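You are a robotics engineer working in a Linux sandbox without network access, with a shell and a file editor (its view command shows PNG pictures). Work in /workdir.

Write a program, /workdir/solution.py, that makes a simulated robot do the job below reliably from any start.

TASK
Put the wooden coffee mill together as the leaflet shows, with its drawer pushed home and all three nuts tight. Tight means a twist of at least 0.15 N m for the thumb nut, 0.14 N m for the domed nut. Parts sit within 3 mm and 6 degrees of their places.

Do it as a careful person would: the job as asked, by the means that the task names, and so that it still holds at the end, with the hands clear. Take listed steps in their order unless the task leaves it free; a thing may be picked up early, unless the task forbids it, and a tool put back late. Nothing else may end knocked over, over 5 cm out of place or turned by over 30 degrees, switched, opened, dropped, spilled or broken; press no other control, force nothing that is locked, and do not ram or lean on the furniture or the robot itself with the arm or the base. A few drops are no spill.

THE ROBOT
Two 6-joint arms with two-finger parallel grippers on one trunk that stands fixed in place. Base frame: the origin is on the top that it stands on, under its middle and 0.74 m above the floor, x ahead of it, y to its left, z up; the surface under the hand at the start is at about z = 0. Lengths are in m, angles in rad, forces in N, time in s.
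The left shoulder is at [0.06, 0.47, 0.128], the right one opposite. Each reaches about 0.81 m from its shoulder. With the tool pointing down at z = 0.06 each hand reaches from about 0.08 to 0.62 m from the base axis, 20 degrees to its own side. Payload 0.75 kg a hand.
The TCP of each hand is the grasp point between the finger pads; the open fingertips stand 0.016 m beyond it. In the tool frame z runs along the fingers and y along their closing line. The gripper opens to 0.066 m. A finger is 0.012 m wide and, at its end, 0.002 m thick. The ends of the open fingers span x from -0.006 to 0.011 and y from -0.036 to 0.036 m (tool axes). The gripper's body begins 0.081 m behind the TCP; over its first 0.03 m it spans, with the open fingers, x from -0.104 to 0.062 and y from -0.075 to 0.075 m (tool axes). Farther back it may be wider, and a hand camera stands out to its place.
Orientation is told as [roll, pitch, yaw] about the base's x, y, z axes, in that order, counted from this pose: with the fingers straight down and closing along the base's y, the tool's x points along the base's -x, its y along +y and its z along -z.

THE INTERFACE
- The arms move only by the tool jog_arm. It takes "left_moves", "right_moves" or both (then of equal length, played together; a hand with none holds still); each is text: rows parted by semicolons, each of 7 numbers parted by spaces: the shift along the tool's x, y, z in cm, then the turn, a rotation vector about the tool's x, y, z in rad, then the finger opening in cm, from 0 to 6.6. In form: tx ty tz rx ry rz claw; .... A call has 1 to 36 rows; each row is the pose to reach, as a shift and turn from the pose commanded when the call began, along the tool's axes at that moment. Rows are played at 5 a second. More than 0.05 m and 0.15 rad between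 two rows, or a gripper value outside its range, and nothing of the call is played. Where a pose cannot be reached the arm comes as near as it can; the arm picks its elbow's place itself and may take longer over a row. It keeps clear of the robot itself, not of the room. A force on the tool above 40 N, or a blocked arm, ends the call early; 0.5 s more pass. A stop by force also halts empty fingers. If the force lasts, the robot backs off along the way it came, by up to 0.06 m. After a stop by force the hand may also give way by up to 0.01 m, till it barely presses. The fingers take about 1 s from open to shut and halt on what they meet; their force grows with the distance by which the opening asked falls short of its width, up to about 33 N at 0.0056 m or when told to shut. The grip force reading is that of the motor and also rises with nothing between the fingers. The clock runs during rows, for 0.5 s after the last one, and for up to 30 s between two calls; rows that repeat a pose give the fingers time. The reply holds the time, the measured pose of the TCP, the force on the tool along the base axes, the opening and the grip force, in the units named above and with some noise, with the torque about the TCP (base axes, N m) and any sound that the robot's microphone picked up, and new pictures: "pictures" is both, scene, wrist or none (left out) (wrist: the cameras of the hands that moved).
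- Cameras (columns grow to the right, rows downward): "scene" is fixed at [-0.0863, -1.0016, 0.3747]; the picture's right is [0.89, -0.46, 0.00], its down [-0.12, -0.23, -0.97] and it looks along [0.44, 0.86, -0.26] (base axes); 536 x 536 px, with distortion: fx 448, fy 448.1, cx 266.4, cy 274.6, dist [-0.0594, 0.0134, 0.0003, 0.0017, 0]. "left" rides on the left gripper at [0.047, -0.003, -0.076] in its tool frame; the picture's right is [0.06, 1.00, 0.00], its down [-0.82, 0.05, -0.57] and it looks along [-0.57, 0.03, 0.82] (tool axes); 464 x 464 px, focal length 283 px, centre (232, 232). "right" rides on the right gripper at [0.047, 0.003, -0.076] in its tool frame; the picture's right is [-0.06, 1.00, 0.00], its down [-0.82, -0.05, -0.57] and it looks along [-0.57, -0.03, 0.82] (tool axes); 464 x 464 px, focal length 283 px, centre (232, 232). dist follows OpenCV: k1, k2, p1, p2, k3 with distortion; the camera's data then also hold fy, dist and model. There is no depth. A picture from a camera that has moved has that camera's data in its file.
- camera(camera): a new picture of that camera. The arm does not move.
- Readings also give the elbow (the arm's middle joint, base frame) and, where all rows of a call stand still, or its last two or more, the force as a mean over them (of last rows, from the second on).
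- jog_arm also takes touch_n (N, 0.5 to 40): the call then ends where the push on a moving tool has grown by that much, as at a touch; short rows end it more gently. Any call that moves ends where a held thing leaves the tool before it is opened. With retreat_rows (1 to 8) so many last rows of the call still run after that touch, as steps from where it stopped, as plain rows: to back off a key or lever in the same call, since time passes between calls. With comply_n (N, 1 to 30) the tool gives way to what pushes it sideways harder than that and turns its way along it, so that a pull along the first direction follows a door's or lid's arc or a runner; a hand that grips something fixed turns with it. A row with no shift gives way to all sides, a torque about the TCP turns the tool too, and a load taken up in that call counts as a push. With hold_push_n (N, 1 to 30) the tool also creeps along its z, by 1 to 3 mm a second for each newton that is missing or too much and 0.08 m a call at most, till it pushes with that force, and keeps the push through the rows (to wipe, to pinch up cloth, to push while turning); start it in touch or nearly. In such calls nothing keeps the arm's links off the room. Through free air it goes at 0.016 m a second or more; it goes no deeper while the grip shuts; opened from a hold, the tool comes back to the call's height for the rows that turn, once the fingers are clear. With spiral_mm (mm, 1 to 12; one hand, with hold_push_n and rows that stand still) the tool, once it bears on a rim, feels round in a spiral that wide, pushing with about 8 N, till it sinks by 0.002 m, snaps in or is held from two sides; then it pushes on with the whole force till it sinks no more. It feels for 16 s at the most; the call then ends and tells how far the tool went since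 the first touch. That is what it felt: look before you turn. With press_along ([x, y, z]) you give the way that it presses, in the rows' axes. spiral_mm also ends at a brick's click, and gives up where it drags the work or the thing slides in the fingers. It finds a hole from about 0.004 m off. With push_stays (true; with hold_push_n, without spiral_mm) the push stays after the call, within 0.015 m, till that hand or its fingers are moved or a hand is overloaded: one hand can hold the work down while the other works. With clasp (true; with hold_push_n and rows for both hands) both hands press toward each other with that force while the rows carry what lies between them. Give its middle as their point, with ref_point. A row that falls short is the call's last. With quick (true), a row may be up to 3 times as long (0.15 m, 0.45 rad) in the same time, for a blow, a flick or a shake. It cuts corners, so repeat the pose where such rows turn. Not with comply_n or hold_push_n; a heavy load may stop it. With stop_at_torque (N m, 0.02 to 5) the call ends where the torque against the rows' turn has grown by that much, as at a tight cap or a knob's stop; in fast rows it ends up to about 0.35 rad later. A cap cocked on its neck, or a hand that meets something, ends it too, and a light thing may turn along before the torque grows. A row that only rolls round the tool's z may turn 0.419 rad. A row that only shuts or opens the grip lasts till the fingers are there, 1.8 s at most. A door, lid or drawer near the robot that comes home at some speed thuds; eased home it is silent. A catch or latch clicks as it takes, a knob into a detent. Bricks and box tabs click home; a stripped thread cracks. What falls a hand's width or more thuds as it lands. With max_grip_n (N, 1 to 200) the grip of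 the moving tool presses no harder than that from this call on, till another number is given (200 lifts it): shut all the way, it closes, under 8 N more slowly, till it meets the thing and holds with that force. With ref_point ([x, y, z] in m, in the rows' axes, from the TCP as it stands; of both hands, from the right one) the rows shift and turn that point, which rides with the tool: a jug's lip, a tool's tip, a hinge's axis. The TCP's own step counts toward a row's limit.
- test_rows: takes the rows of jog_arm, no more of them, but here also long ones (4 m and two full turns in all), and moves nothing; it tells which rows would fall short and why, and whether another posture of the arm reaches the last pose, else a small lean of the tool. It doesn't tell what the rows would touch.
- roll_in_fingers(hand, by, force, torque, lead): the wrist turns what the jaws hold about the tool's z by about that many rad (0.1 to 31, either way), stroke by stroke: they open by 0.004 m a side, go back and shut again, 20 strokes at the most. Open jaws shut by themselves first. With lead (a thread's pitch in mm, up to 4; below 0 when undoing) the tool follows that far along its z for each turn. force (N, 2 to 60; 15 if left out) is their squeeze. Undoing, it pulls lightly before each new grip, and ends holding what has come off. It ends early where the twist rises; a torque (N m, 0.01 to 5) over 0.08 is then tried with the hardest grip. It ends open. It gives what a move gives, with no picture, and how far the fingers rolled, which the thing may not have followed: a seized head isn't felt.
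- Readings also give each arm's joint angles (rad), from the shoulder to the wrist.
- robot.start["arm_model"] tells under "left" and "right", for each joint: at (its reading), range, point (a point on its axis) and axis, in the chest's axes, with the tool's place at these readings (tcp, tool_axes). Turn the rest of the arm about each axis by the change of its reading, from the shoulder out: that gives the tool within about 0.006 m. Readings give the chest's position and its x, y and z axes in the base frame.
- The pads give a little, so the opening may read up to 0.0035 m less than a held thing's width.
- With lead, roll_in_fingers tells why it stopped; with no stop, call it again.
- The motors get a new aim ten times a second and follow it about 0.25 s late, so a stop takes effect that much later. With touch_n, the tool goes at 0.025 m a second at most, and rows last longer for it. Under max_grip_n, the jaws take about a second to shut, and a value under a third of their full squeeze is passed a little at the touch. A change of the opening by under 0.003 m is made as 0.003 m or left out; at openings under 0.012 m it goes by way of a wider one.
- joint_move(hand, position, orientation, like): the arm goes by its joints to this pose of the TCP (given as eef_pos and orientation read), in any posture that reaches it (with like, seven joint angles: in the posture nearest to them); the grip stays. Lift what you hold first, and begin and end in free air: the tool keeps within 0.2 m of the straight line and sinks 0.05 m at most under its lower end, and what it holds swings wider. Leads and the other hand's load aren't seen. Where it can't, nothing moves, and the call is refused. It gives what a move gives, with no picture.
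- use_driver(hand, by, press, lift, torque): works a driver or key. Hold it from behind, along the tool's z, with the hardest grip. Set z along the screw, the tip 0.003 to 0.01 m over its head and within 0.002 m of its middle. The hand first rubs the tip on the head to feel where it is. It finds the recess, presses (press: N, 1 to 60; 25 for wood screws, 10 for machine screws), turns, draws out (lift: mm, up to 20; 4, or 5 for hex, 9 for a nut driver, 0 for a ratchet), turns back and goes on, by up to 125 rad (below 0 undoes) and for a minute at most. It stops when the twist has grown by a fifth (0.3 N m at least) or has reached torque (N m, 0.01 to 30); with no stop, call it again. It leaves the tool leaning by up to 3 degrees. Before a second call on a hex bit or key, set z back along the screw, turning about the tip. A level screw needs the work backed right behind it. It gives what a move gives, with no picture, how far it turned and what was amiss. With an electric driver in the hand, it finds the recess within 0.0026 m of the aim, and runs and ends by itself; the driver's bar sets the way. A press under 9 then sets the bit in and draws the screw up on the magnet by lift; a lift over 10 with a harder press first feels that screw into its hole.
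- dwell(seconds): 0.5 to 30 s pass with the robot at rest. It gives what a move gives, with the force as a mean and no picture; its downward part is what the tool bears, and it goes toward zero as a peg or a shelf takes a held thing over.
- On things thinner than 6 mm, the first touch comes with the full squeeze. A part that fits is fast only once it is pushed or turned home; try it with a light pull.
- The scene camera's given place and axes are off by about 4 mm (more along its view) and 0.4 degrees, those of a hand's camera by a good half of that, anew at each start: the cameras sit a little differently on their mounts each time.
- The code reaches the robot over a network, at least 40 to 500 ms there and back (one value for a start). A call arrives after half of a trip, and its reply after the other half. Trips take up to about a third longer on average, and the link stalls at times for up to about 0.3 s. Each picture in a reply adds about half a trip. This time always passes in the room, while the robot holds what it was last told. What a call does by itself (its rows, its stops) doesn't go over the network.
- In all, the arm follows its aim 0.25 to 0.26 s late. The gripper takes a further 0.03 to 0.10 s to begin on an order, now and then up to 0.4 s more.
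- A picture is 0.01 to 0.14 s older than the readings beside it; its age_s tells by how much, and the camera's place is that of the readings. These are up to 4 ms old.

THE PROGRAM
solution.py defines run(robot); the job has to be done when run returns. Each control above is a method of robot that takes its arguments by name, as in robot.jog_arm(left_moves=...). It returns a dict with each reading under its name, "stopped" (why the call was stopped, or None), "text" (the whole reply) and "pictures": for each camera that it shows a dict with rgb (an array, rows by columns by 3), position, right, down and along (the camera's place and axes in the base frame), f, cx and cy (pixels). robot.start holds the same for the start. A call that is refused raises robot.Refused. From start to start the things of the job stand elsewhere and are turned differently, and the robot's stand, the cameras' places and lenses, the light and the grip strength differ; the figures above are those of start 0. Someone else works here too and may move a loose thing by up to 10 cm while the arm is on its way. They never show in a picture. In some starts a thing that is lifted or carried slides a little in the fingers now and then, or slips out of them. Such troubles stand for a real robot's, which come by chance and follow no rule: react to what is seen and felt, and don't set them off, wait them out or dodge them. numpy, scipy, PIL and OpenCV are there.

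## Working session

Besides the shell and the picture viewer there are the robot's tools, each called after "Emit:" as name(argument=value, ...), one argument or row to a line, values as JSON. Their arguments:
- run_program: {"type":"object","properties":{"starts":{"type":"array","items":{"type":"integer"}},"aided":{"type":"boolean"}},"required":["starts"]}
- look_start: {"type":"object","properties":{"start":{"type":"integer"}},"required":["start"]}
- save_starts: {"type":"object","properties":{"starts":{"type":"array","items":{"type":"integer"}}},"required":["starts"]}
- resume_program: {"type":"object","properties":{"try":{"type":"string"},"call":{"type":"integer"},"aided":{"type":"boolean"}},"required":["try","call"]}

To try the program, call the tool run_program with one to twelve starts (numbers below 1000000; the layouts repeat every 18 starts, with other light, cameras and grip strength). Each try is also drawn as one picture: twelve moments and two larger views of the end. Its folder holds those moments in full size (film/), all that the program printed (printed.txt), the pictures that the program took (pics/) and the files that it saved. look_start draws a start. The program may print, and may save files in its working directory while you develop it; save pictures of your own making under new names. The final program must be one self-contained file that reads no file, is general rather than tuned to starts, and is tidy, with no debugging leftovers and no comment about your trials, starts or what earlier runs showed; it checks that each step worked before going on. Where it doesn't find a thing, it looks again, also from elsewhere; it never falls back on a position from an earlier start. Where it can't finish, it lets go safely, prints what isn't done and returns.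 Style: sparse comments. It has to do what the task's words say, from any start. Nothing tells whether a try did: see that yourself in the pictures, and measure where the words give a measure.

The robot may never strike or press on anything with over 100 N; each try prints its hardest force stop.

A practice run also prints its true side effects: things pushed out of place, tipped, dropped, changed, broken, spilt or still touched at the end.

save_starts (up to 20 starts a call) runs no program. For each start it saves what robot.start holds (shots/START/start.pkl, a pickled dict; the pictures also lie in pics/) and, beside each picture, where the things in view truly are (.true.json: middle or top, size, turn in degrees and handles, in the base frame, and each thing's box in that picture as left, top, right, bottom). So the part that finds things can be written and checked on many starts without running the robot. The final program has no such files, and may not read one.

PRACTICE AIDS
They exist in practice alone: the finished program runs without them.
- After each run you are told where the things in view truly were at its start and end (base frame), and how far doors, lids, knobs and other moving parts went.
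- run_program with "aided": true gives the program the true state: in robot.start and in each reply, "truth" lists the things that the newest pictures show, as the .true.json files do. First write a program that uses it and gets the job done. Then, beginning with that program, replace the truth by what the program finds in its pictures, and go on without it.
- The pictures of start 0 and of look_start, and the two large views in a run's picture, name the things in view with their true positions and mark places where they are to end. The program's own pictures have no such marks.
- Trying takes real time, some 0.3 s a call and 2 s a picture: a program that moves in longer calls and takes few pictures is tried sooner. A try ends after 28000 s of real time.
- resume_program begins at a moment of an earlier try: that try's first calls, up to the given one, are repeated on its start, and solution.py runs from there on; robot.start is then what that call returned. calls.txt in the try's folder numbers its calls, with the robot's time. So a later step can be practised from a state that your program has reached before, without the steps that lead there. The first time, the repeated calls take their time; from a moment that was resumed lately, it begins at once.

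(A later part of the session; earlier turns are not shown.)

Emit:
run_program(
  starts=[260,261,262,263,264,265,266,267,268,269,270,271],
)

```text
start 260: the program ran to its end; ended at 1544 s after 678 calls; force stops 0; side effects: none; picture: runs/060_start260/film.png
truly, at the start (base frame, m): mill box middle [0.268, -0.11, 0.077], turned -74.0 degrees; grounds drawer middle [0.29, 0.278, 0.031], turned -109.0 degrees; burr ring middle [0.405, 0.255, 0.027], turned -109.0 degrees; burr shaft middle [0.358, 0.165, 0.075], turned -109.0 degrees; brass hopper middle [0.219, 0.16, 0.027], turned -109.0 degrees; shaft bridge middle [0.415, -0.368, 0.026], turned -93.0 degrees; notched collar middle [0.291, -0.453, 0.015], turned -93.0 degrees; mill crank middle [0.338, -0.358, 0.04], turned -93.0 degrees; domed nut middle [0.234, -0.4, 0.02], turned -93.0 degrees; thumb nut middle [0.249, -0.281, 0.016], turned -93.0 degrees; thumb nut middle [0.246, -0.341, 0.016], turned -93.0 degrees; mill fittings board middle [0.325, -0.364, 0.011], turned -93.0 degrees; box mill leaflet middle [0.582, -0.412, 0.133], turned -92.0 degrees; mill parts board middle [0.308, 0.204, 0.012], turned -109.0 degrees
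truly, at the end (base frame, m): mill box middle [0.294, -0.066, 0.077], turned -67.0 degrees; grounds drawer middle [0.275, -0.074, 0.031], turned -67.0 degrees; burr ring middle [0.295, -0.066, 0.092], turned -147.0 degrees; burr shaft middle [0.296, -0.066, 0.117], turned -165.0 degrees; brass hopper middle [0.295, -0.067, 0.116], turned -89.0 degrees; shaft bridge middle [0.296, -0.066, 0.138], turned -67.0 degrees; notched collar middle [0.296, -0.067, 0.154], turned -81.0 degrees; mill crank middle [0.314, -0.106, 0.178], turned -65.0 degrees; domed nut middle [0.296, -0.067, 0.178], turned -178.0 degrees; thumb nut middle [0.315, -0.112, 0.147], turned -40.0 degrees; thumb nut middle [0.275, -0.02, 0.147], turned -12.0 degrees; mill fittings board middle [0.325, -0.364, 0.011], turned -93.0 degrees; mill parts board middle [0.308, 0.204, 0.012], turned -109.0 degrees; box mill leaflet middle [0.582, -0.412, 0.133], turned -92.0 degrees
The mill is together.

start 261: the program ran to its end; ended at 2838 s after 1067 calls; force stops 0; side effects: none; picture: runs/060_start261/film.png
truly, at the start (base frame, m): mill box middle [0.226, -0.077, 0.077], turned -65.0 degrees; grounds drawer middle [0.28, 0.3, 0.031], turned -94.0 degrees; burr ring middle [0.397, 0.307, 0.027], turned -94.0 degrees; burr shaft middle [0.375, 0.208, 0.075], turned -94.0 degrees; brass hopper middle [0.241, 0.168, 0.027], turned -94.0 degrees; shaft bridge middle [0.417, -0.332, 0.026], turned -82.0 degrees; notched collar middle [0.311, -0.438, 0.015], turned -82.0 degrees; mill crank middle [0.339, -0.337, 0.04], turned -82.0 degrees; domed nut middle [0.244, -0.397, 0.02], turned -82.0 degrees; thumb nut middle [0.237, -0.277, 0.016], turned -82.0 degrees;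 thumb nut middle [0.246, -0.336, 0.016], turned -82.0 degrees; mill fittings board middle [0.328, -0.345, 0.011], turned -82.0 degrees; mill parts board middle [0.316, 0.232, 0.012], turned -94.0 degrees; box mill leaflet middle [0.62, -0.388, 0.133], turned -87.0 degrees
truly, at the end (base frame, m): mill box middle [0.238, -0.081, 0.077], turned -78.0 degrees; grounds drawer middle [0.217, -0.084, 0.031], turned -79.0 degrees; burr ring middle [0.239, -0.081, 0.092], turned -144.0 degrees; burr shaft middle [0.239, -0.08, 0.117], turned -163.0 degrees; brass hopper middle [0.24, -0.082, 0.116], turned -122.0 degrees; shaft bridge middle [0.239, -0.081, 0.138], turned -78.0 degrees; notched collar middle [0.311, -0.438, 0.015], turned -82.0 degrees; mill crank middle [0.339, -0.337, 0.04], turned -82.0 degrees; domed nut middle [0.249, -0.129, 0.151], turned 138.0 degrees; thumb nut middle [0.229, -0.031, 0.147], turned -28.0 degrees; thumb nut middle [0.246, -0.336, 0.016], turned -82.0 degrees; mill fittings board middle [0.328, -0.345, 0.011], turned -82.0 degrees; mill parts board middle [0.316, 0.232, 0.012], turned -94.0 degrees; box mill leaflet middle [0.62, -0.388, 0.133], turned -87.0 degrees
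Trouble with the drawer: the drawer is not where it was.
Trouble with the thumb nut: the thumb nut does not come tight.
Trouble with the thumb nut: the thumb nut is not to be seen.
Trouble with the thumb nut: the thumb nut is not to be seen.
Trouble with the thumb nut: the thumb nut is not to be seen.
Trouble with the thumb nut: the thumb nut is not to be seen.
Trouble with the thumb nut: the thumb nut is not where it was.
Giving up: the thumb nut is not done.
Not done: thumb nut, collar, crank, domed nut.

start 262: the program ran to its end; ended at 1395 s after 654 calls; force stops 0; side effects: none; picture: runs/060_start262/film.png
truly, at the start (base frame, m): mill box middle [0.265, -0.102, 0.077], turned -121.0 degrees; grounds drawer middle [0.282, 0.316, 0.031], turned -107.0 degrees; burr ring middle [0.397, 0.297, 0.027], turned -107.0 degrees; burr shaft middle [0.354, 0.205, 0.075], turned -107.0 degrees; brass hopper middle [0.215, 0.195, 0.027], turned -107.0 degrees; shaft bridge middle [0.418, -0.357, 0.026], turned -91.0 degrees; notched collar middle [0.296, -0.445, 0.015], turned -91.0 degrees; mill crank middle [0.34, -0.349, 0.04], turned -91.0 degrees; domed nut middle [0.237, -0.394, 0.02], turned -91.0 degrees; thumb nut middle [0.249, -0.274, 0.016], turned -91.0 degrees; thumb nut middle [0.248, -0.334, 0.016], turned -91.0 degrees; mill fittings board middle [0.328, -0.355, 0.011], turned -91.0 degrees; mill parts board middle [0.303, 0.242, 0.012], turned -107.0 degrees; box mill leaflet middle [0.614, -0.397, 0.133], turned -86.0 degrees
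truly, at the end (base frame, m): mill box middle [0.25, -0.087, 0.077], turned -122.0 degrees; grounds drawer middle [0.233, -0.076, 0.031], turned -122.0 degrees; burr ring middle [0.25, -0.088, 0.092], turned 176.0 degrees; burr shaft middle [0.25, -0.088, 0.117], turned -131.0 degrees; brass hopper middle [0.25, -0.088, 0.116], turned -151.0 degrees; shaft bridge middle [0.25, -0.088, 0.138], turned -122.0 degrees; notched collar middle [0.25, -0.089, 0.154], turned -37.0 degrees; mill crank middle [0.227, -0.127, 0.177], turned -121.0 degrees; domed nut middle [0.249, -0.089, 0.179], turned 160.0 degrees; thumb nut middle [0.224, -0.13, 0.147], turned -79.0 degrees; thumb nut middle [0.277, -0.045, 0.147], turned -126.0 degrees; mill fittings board middle [0.328, -0.355, 0.011], turned -91.0 degrees; mill parts board middle [0.303, 0.242, 0.012], turned -107.0 degrees; box mill leaflet middle [0.614, -0.397, 0.133], turned -86.0 degrees
Trouble with the thumb nut: the thumb nut slipped out of the fingers.
Trouble with the thumb nut: the thumb nut slipped out of the fingers.
The mill is together.

start 263: the program ran to its end; ended at 1345 s after 614 calls; force stops 0; side effects: none; picture: runs/060_start263/film.png
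truly, at the start (base frame, m): mill box middle [0.271, -0.033, 0.077], turned -71.0 degrees; grounds drawer middle [0.276, 0.304, 0.031], turned -90.0 degrees; burr ring middle [0.392, 0.319, 0.027], turned -90.0 degrees; burr shaft middle [0.376, 0.219, 0.075], turned -90.0 degrees; brass hopper middle [0.246, 0.169, 0.027], turned -90.0 degrees; shaft bridge middle [0.418, -0.334, 0.026], turned -86.0 degrees; notched collar middle [0.305, -0.433, 0.015], turned -86.0 degrees; mill crank middle [0.34, -0.334, 0.04], turned -86.0 degrees; domed nut middle [0.241, -0.387, 0.02], turned -86.0 degrees; thumb nut middle [0.243, -0.267, 0.016], turned -86.0 degrees; thumb nut middle [0.247, -0.327, 0.016], turned -86.0 degrees; mill fittings board middle [0.328, -0.341, 0.011], turned -86.0 degrees; box mill leaflet middle [0.623, -0.385, 0.133], turned -85.0 degrees; mill parts board middle [0.316, 0.239, 0.012], turned -90.0 degrees
truly, at the end (base frame, m): mill box middle [0.271, -0.041, 0.077], turned -80.0 degrees; grounds drawer middle [0.251, -0.044, 0.031], turned -80.0 degrees; burr ring middle [0.273, -0.041, 0.092], turned -141.0 degrees; burr shaft middle [0.272, -0.042, 0.117], turned -180.0 degrees; brass hopper middle [0.273, -0.041, 0.116], turned -140.0 degrees; shaft bridge middle [0.272, -0.041, 0.138], turned -80.0 degrees; notched collar middle [0.272, -0.042, 0.154], turned -99.0 degrees; mill crank middle [0.28, -0.085, 0.178], turned -80.0 degrees; domed nut middle [0.272, -0.042, 0.178], turned 169.0 degrees; thumb nut middle [0.281, -0.09, 0.147], turned -37.0 degrees; thumb nut middle [0.264, 0.008, 0.147], turned -36.0 degrees; mill fittings board middle [0.328, -0.341, 0.011], turned -86.0 degrees; mill parts board middle [0.316,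 0.24, 0.012], turned -90.0 degrees; box mill leaflet middle [0.623, -0.385, 0.133], turned -85.0 degrees
The mill is together.

start 264: the program ran to its end; ended at 2032 s after 900 calls; force stops 0; side effects: none; picture: runs/060_start264/film.png
truly, at the start (base frame, m): mill box middle [0.227, -0.045, 0.077], turned -72.0 degrees; grounds drawer middle [0.273, 0.272, 0.031], turned -90.0 degrees; burr ring middle [0.389, 0.287, 0.027], turned -90.0 degrees; burr shaft middle [0.374, 0.187, 0.075], turned -90.0 degrees; brass hopper middle [0.244, 0.137, 0.027], turned -90.0 degrees; shaft bridge middle [0.415, -0.332, 0.026], turned -90.0 degrees; notched collar middle [0.295, -0.421, 0.015], turned -90.0 degrees; mill crank middle [0.337, -0.325, 0.04], turned -90.0 degrees; domed nut middle [0.235, -0.371, 0.02], turned -90.0 degrees; thumb nut middle [0.246, -0.251, 0.016], turned -90.0 degrees; thumb nut middle [0.245, -0.311, 0.016], turned -90.0 degrees; box mill leaflet middle [0.604, -0.401, 0.133], turned -98.0 degrees; mill fittings board middle [0.325, -0.331, 0.011], turned -90.0 degrees; mill parts board middle [0.314, 0.207, 0.012], turned -90.0 degrees
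truly, at the end (base frame, m): mill box middle [0.275, -0.088, 0.077], turned -82.0 degrees; grounds drawer middle [0.255, -0.09, 0.031], turned -82.0 degrees; burr ring middle [0.277, -0.089, 0.092], turned -141.0 degrees; burr shaft middle [0.276, -0.089, 0.117], turned 179.0 degrees; brass hopper middle [0.277, -0.089, 0.116], turned -125.0 degrees; shaft bridge middle [0.277, -0.088, 0.138], turned -82.0 degrees; notched collar middle [0.276, -0.089, 0.153], turned -88.0 degrees; mill crank middle [0.282, -0.132, 0.178], turned -82.0 degrees; domed nut middle [0.276, -0.089, 0.178], turned 166.0 degrees; thumb nut middle [0.283, -0.138, 0.147], turned -37.0 degrees; thumb nut middle [0.269, -0.039, 0.147], turned -40.0 degrees; mill fittings board middle [0.325, -0.331, 0.011], turned -90.0 degrees; mill parts board middle [0.314, 0.208, 0.012], turned -90.0 degrees; box mill leaflet middle [0.604, -0.401, 0.133], turned -98.0 degrees
The mill is together.

start 265: the program ran to its end; ended at 1410 s after 623 calls; force stops 0; side effects: none; picture: runs/060_start265/film.png
truly, at the start (base frame, m): mill box middle [0.243, -0.061, 0.077], turned -63.0 degrees; grounds drawer middle [0.279, 0.27, 0.031], turned -90.0 degrees; burr ring middle [0.395, 0.285, 0.027], turned -90.0 degrees; burr shaft middle [0.379, 0.185, 0.075], turned -90.0 degrees; brass hopper middle [0.249, 0.135, 0.027], turned -90.0 degrees; shaft bridge middle [0.415, -0.33, 0.026], turned -90.0 degrees; notched collar middle [0.295, -0.42, 0.015], turned -90.0 degrees; mill crank middle [0.337, -0.324, 0.04], turned -90.0 degrees; domed nut middle [0.235, -0.37, 0.02], turned -90.0 degrees; thumb nut middle [0.245, -0.25, 0.016], turned -90.0 degrees; thumb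 nut middle [0.245, -0.31, 0.016], turned -90.0 degrees; mill fittings board middle [0.325, -0.33, 0.011], turned -90.0 degrees; mill parts board middle [0.32, 0.205, 0.012], turned -90.0 degrees; box mill leaflet middle [0.612, -0.407, 0.133], turned -93.0 degrees
truly, at the end (base frame, m): mill box middle [0.261, -0.063, 0.077], turned -80.0 degrees; grounds drawer middle [0.24, -0.065, 0.031], turned -80.0 degrees; burr ring middle [0.262, -0.063, 0.092], turned -142.0 degrees; burr shaft middle [0.261, -0.063, 0.117], turned -89.0 degrees; brass hopper middle [0.262, -0.062, 0.116], turned -92.0 degrees; shaft bridge middle [0.262, -0.063, 0.138], turned -80.0 degrees; notched collar middle [0.262, -0.064, 0.154], turned -92.0 degrees; mill crank middle [0.27, -0.107, 0.178], turned -79.0 degrees; domed nut middle [0.262, -0.064, 0.178], turned 170.0 degrees; thumb nut middle [0.253, -0.013, 0.147], turned -38.0 degrees; thumb nut middle [0.27, -0.112, 0.147], turned -52.0 degrees; mill fittings board middle [0.325, -0.33, 0.011], turned -90.0 degrees; mill parts board middle [0.319, 0.205, 0.012], turned -90.0 degrees; box mill leaflet middle [0.612, -0.407, 0.133], turned -93.0 degrees
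Trouble with the thumb nut: the right hand was stopped: stopped in row 5 (right hand): the held thing left the tool; the commanded pose is now the measured one.
The mill is together.

start 266: the program ran to its end; ended at 1939 s after 902 calls; force stops 0; side effects: none; picture: runs/060_start266/film.png
truly, at the start (base frame, m): mill box middle [0.231, -0.081, 0.077], turned -92.0 degrees; grounds drawer middle [0.271, 0.313, 0.031], turned -95.0 degrees; burr ring middle [0.388, 0.319, 0.027], turned -95.0 degrees; burr shaft middle [0.365, 0.221, 0.075], turned -95.0 degrees; brass hopper middle [0.232, 0.181, 0.027], turned -95.0 degrees; shaft bridge middle [0.415, -0.33, 0.026], turned -90.0 degrees; notched collar middle [0.295, -0.42, 0.015], turned -90.0 degrees; mill crank middle [0.337, -0.324, 0.04], turned -90.0 degrees; domed nut middle [0.235, -0.37, 0.02], turned -90.0 degrees; thumb nut middle [0.245, -0.25, 0.016], turned -90.0 degrees; thumb nut middle [0.245, -0.31, 0.016], turned -90.0 degrees; mill fittings board middle [0.325, -0.33, 0.011], turned -90.0 degrees; mill parts board middle [0.307, 0.245, 0.012], turned -95.0 degrees; box mill leaflet middle [0.607, -0.392, 0.133], turned -98.0 degrees
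truly, at the end (base frame, m): mill box middle [0.276, -0.106, 0.077], turned -107.0 degrees; grounds drawer middle [0.257, -0.099, 0.031], turned -107.0 degrees; burr ring middle [0.277, -0.107, 0.092], turned -158.0 degrees; burr shaft middle [0.277, -0.107, 0.117], turned -117.0 degrees; brass hopper middle [0.277, -0.108, 0.116], turned -97.0 degrees; shaft bridge middle [0.277, -0.107, 0.138], turned -107.0 degrees; notched collar middle [0.277, -0.108, 0.154], turned -23.0 degrees; mill crank middle [0.264, -0.15, 0.177], turned -107.0 degrees; domed nut middle [0.277, -0.108, 0.179], turned -174.0 degrees; thumb nut middle [0.292, -0.058, 0.147], turned -64.0 degrees; thumb nut middle [0.263, -0.154, 0.147], turned -64.0 degrees; mill fittings board middle [0.325, -0.33, 0.011], turned -90.0 degrees; mill parts board middle [0.307, 0.245, 0.012], turned -95.0 degrees; box mill leaflet middle [0.607, -0.392, 0.133], turned -98.0 degrees
Trouble with the crank: the crank slipped out of the fingers.
The mill is together.

start 267: the program ran to its end; ended at 1999 s after 810 calls; force stops 0; side effects: none; picture: runs/060_start267/film.png
truly, at the start (base frame, m): mill box middle [0.242, -0.041, 0.077], turned -110.0 degrees; grounds drawer middle [0.277, 0.272, 0.031], turned -95.0 degrees; burr ring middle [0.393, 0.276, 0.027], turned -95.0 degrees; burr shaft middle [0.369, 0.178, 0.075], turned -95.0 degrees; brass hopper middle [0.235, 0.14, 0.027], turned -95.0 degrees; shaft bridge middle [0.417, -0.341, 0.026], turned -82.0 degrees; notched collar middle [0.311, -0.447, 0.015], turned -82.0 degrees; mill crank middle [0.339, -0.346, 0.04], turned -82.0 degrees; domed nut middle [0.245, -0.406, 0.02], turned -82.0 degrees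; thumb nut middle [0.238, -0.286, 0.016], turned -82.0 degrees; thumb nut middle [0.246, -0.345, 0.016], turned -82.0 degrees; mill fittings board middle [0.328, -0.354, 0.011], turned -82.0 degrees; mill parts board middle [0.311, 0.203, 0.012], turned -95.0 degrees
truly, at the end (base frame, m): mill box middle [0.246, -0.058, 0.077], turned -118.0 degrees; grounds drawer middle [0.228, -0.047, 0.031], turned -118.0 degrees; burr ring middle [0.246, -0.059, 0.092], turned -138.0 degrees; burr shaft middle [0.246, -0.059, 0.117], turned -127.0 degrees; brass hopper middle [0.246, -0.059, 0.116], turned -134.0 degrees; shaft bridge middle [0.247, -0.059, 0.138], turned -118.0 degrees; notched collar middle [0.246, -0.06, 0.154], turned -33.0 degrees; mill crank middle [0.226, -0.099, 0.177], turned -117.0 degrees; domed nut middle [0.246, -0.06, 0.178], turned -163.0 degrees; thumb nut middle [0.223, -0.102, 0.147], turned -44.0 degrees; thumb nut middle [0.27, -0.014, 0.147], turned -54.0 degrees; mill fittings board middle [0.328, -0.354, 0.011], turned -82.0 degrees; mill parts board middle [0.311, 0.203, 0.012], turned -95.0 degrees; box mill leaflet middle [0.608, -0.405, 0.133], turned -96.0 degrees
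Trouble with the thumb nut: the thumb nut is not where it was.
Trouble with the collar: the collar slipped out of the fingers.
The mill is together.

start 268: the program ran to its end; ended at 1473 s after 689 calls; force stops 0; side effects: none; picture: runs/060_start268/film.png
truly, at the start (base frame, m): mill box middle [0.259, -0.036, 0.077], turned -116.0 degrees; grounds drawer middle [0.276, 0.31, 0.031], turned -89.0 degrees; burr ring middle [0.392, 0.328, 0.027], turned -89.0 degrees; burr shaft middle [0.379, 0.228, 0.075], turned -89.0 degrees; brass hopper middle [0.25, 0.175, 0.027], turned -89.0 degrees; shaft bridge middle [0.416, -0.307, 0.026], turned -97.0 degrees; notched collar middle [0.286, -0.382, 0.015], turned -97.0 degrees; mill crank middle [0.339, -0.291, 0.04], turned -97.0 degrees; domed nut middle [0.232, -0.325, 0.02], turned -97.0 degrees; thumb nut middle [0.257, -0.207, 0.016], turned -97.0 degrees; thumb nut middle [0.25, -0.267, 0.016], turned -97.0 degrees; mill fittings board middle [0.327, -0.296, 0.011], turned -97.0 degrees; box mill leaflet middle [0.64, -0.384, 0.133], turned -90.0 degrees; mill parts board middle [0.319, 0.246, 0.012], turned -89.0 degrees
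truly, at the end (base frame, m): mill box middle [0.258, -0.069, 0.077], turned -128.0 degrees; grounds drawer middle [0.243, -0.056, 0.031], turned -128.0 degrees; burr ring middle [0.258, -0.069, 0.092], turned -138.0 degrees; burr shaft middle [0.258, -0.07, 0.117], turned -138.0 degrees; brass hopper middle [0.258, -0.068, 0.116], turned -144.0 degrees; shaft bridge middle [0.258, -0.07, 0.138], turned -128.0 degrees; notched collar middle [0.258, -0.071, 0.154], turned -45.0 degrees; mill crank middle [0.23, -0.105, 0.177], turned -128.0 degrees; domed nut middle [0.257, -0.071, 0.179], turned 138.0 degrees; thumb nut middle [0.228, -0.109, 0.147], turned -107.0 degrees; thumb nut middle [0.289, -0.03, 0.147], turned -95.0 degrees; mill fittings board middle [0.327, -0.296, 0.011], turned -97.0 degrees; mill parts board middle [0.319, 0.246, 0.012], turned -89.0 degrees; box mill leaflet middle [0.64, -0.384, 0.133], turned -90.0 degrees
The mill is together.

start 269: the program ran to its end; ended at 1895 s after 838 calls; force stops 0; side effects: none; picture: runs/060_start269/film.png
truly, at the start (base frame, m): mill box middle [0.231, -0.08, 0.077], turned -91.0 degrees; grounds drawer middle [0.273, 0.285, 0.031], turned -105.0 degrees; burr ring middle [0.388, 0.27, 0.027], turned -105.0 degrees; burr shaft middle [0.348, 0.177, 0.075], turned -105.0 degrees; brass hopper middle [0.21, 0.162, 0.027], turned -105.0 degrees; shaft bridge middle [0.417, -0.329, 0.026], turned -80.0 degrees; notched collar middle [0.314, -0.437, 0.015], turned -80.0 degrees; mill crank middle [0.339, -0.335, 0.04], turned -80.0 degrees; domed nut middle [0.246, -0.398, 0.02], turned -80.0 degrees; thumb nut middle [0.236, -0.278, 0.016], turned -80.0 degrees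; thumb nut middle [0.246, -0.337, 0.016], turned -80.0 degrees; mill fittings board middle [0.328, -0.344, 0.011], turned -80.0 degrees; mill parts board middle [0.295, 0.212, 0.012], turned -105.0 degrees
truly, at the end (base frame, m): mill box middle [0.253, -0.09, 0.077], turned -103.0 degrees; grounds drawer middle [0.233, -0.086, 0.031], turned -103.0 degrees; burr ring middle [0.254, -0.09, 0.092], turned -165.0 degrees; burr shaft middle [0.253, -0.091, 0.117], turned 157.0 degrees; brass hopper middle [0.254, -0.091, 0.116], turned -130.0 degrees; shaft bridge middle [0.253, -0.091, 0.138], turned -103.0 degrees; notched collar middle [0.253, -0.092, 0.154], turned -19.0 degrees; mill crank middle [0.243, -0.134, 0.177], turned -103.0 degrees; domed nut middle [0.253, -0.092, 0.179], turned -148.0 degrees; thumb nut middle [0.242, -0.139, 0.147], turned -51.0 degrees; thumb nut middle [0.265, -0.041, 0.147], turned -23.0 degrees; mill fittings board middle [0.328, -0.344, 0.011], turned -80.0 degrees; mill parts board middle [0.295, 0.212, 0.012], turned -105.0 degrees; box mill leaflet middle [0.617, -0.416, 0.133], turned -91.0 degrees
Trouble with the burr ring: the burr ring slipped out of the fingers.
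Trouble with the hopper: the hopper slipped out of the fingers.
Trouble with the thumb nut: the thumb nut is not where it was.
The mill is together.

start 270: the program ran to its end; ended at 1266 s after 587 calls; force stops 0; side effects: none; picture: runs/060_start270/film.png
truly, at the start (base frame, m): mill box middle [0.219, -0.058, 0.077], turned -106.0 degrees; grounds drawer middle [0.283, 0.267, 0.031], turned -92.0 degrees; burr ring middle [0.399, 0.277, 0.027], turned -92.0 degrees; burr shaft middle [0.38, 0.178, 0.075], turned -92.0 degrees; brass hopper middle [0.248, 0.133, 0.027], turned -92.0 degrees; shaft bridge middle [0.415, -0.33, 0.026], turned -90.0 degrees; notched collar middle [0.295, -0.42, 0.015], turned -90.0 degrees; mill crank middle [0.337, -0.324, 0.04], turned -90.0 degrees; domed nut middle [0.235, -0.37, 0.02], turned -90.0 degrees; thumb nut middle [0.245, -0.31, 0.016], turned -90.0 degrees; mill fittings board middle [0.325, -0.33, 0.011], turned -90.0 degrees; box mill leaflet middle [0.622, -0.386, 0.133], turned -91.0 degrees; mill parts board middle [0.321, 0.201, 0.012], turned -92.0 degrees
truly, at the end (base frame, m): mill box middle [0.235, -0.06, 0.077], turned -126.0 degrees; grounds drawer middle [0.219, -0.047, 0.031], turned -126.0 degrees; burr ring middle [0.236, -0.06, 0.092], turned -145.0 degrees; burr shaft middle [0.235, -0.061, 0.117], turned -137.0 degrees; brass hopper middle [0.237, -0.06, 0.116], turned -140.0 degrees; shaft bridge middle [0.236, -0.06, 0.138], turned -126.0 degrees; notched collar middle [0.235, -0.061, 0.154], turned -44.0 degrees; mill crank middle [0.209, -0.096, 0.178], turned -127.0 degrees; domed nut middle [0.235, -0.061, 0.178], turned 138.0 degrees; thumb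 nut middle [0.265, -0.02, 0.147], turned -100.0 degrees; thumb nut middle [0.206, -0.1, 0.147], turned -86.0 degrees; mill fittings board middle [0.325, -0.33, 0.011], turned -90.0 degrees; mill parts board middle [0.321, 0.202, 0.012], turned -92.0 degrees; box mill leaflet middle [0.622, -0.386, 0.133], turned -91.0 degrees
The mill is together.

start 271: the program ran to its end; ended at 1342 s after 621 calls; force stops 0; side effects: none; picture: runs/060_start271/film.png
truly, at the start (base frame, m): mill box middle [0.231, -0.03, 0.077], turned -102.0 degrees; grounds drawer middle [0.279, 0.267, 0.031], turned -89.0 degrees; burr ring middle [0.395, 0.285, 0.027], turned -89.0 degrees; burr shaft middle [0.382, 0.184, 0.075], turned -89.0 degrees; brass hopper middle [0.253, 0.132, 0.027], turned -89.0 degrees; shaft bridge middle [0.417, -0.333, 0.026], turned -89.0 degrees; notched collar middle [0.298, -0.424, 0.015], turned -89.0 degrees; mill crank middle [0.339, -0.327, 0.04], turned -89.0 degrees; domed nut middle [0.237, -0.375, 0.02], turned -89.0 degrees; thumb nut middle [0.246, -0.255, 0.016], turned -89.0 degrees; thumb nut middle [0.246, -0.315, 0.016], turned -89.0 degrees; mill fittings board middle [0.327, -0.334, 0.011], turned -89.0 degrees; mill parts board middle [0.321, 0.203, 0.012], turned -89.0 degrees; box mill leaflet middle [0.578, -0.438, 0.133], turned -92.0 degrees
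truly, at the end (base frame, m): mill box middle [0.246, -0.057, 0.077], turned -115.0 degrees; grounds drawer middle [0.228, -0.048, 0.031], turned -115.0 degrees; burr ring middle [0.246, -0.058, 0.092], turned -128.0 degrees; burr shaft middle [0.246, -0.058, 0.117], turned -125.0 degrees; brass hopper middle [0.246, -0.058, 0.116], turned -139.0 degrees; shaft bridge middle [0.247, -0.058, 0.138], turned -115.0 degrees; notched collar middle [0.246, -0.059, 0.154], turned -31.0 degrees; mill crank middle [0.228, -0.099, 0.178], turned -115.0 degrees; domed nut middle [0.246, -0.059, 0.178], turned 163.0 degrees; thumb nut middle [0.268, -0.012, 0.147], turned -72.0 degrees; thumb nut middle [0.225, -0.103, 0.147], turned -71.0 degrees; mill fittings board middle [0.327, -0.334, 0.011], turned -89.0 degrees; mill parts board middle [0.321, 0.203, 0.012], turned -89.0 degrees; box mill leaflet middle [0.578, -0.438, 0.133], turned -92.0 degrees
The mill is together.
```

```bash
cd /workdir && cmp solution.py dev/final_060.py && ls runs/060_start261 runs/060_start261/pics | head -100 && cat runs/060_start261/printed.txt
```

```text
runs/060_start261:
calls.txt
film
film.png
pics
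printed.txt
solution.py

runs/060_start261/pics:
000_left.json
000_left.png
000_right.json
000_right.png
000_scene.json
000_scene.png
004_right.json
004_right.png
006_right.json
006_right.png
009_right.json
009_right.png
011_right.json
011_right.png
014_right.json
014_right.png
017_right.json
017_right.png
019_right.json
019_right.png
022_right.json
022_right.png
024_right.json
024_right.png
027_right.json
027_right.png
031_right.json
031_right.png
033_right.json
033_right.png
036_right.json
036_right.png
038_right.json
038_right.png
041_right.json
041_right.png
043_right.json
043_right.png
047_left.json
047_left.png
050_left.json
050_left.png
052_left.json
052_left.png
055_left.json
055_left.png
057_left.json
057_left.png
060_left.json
060_left.png
062_left.json
062_left.png
066_left.json
066_left.png
068_left.json
068_left.png
071_left.json
071_left.png
073_left.json
073_left.png
075_left.json
075_left.png
078_left.json
078_left.png
083_right.json
083_right.png
095_right.json
095_right.png
099_left.json
099_left.png
100_right.json
100_right.png
1010_right.json
1010_right.png
1017_right.json
1017_right.png
102_left.json
102_left.png
1046_right.json
1046_right.png
1053_right.json
1053_right.png
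107_left.json
107_left.png
1085_right.json
1085_right.png
1095_right.json
1095_right.png
109_left.json
109_left.png
1124_right.json
Trouble with the drawer: the drawer is not where it was.
Trouble with the thumb nut: the thumb nut does not come tight.
Trouble with the thumb nut: the thumb nut is not to be seen.
Trouble with the thumb nut: the thumb nut is not to be seen.
Trouble with the thumb nut: the thumb nut is not to be seen.
Trouble with the thumb nut: the thumb nut is not to be seen.
Trouble with the thumb nut: the thumb nut is not where it was.
Giving up: the thumb nut is not done.
Not done: thumb nut, collar, crank, domed nut.
```

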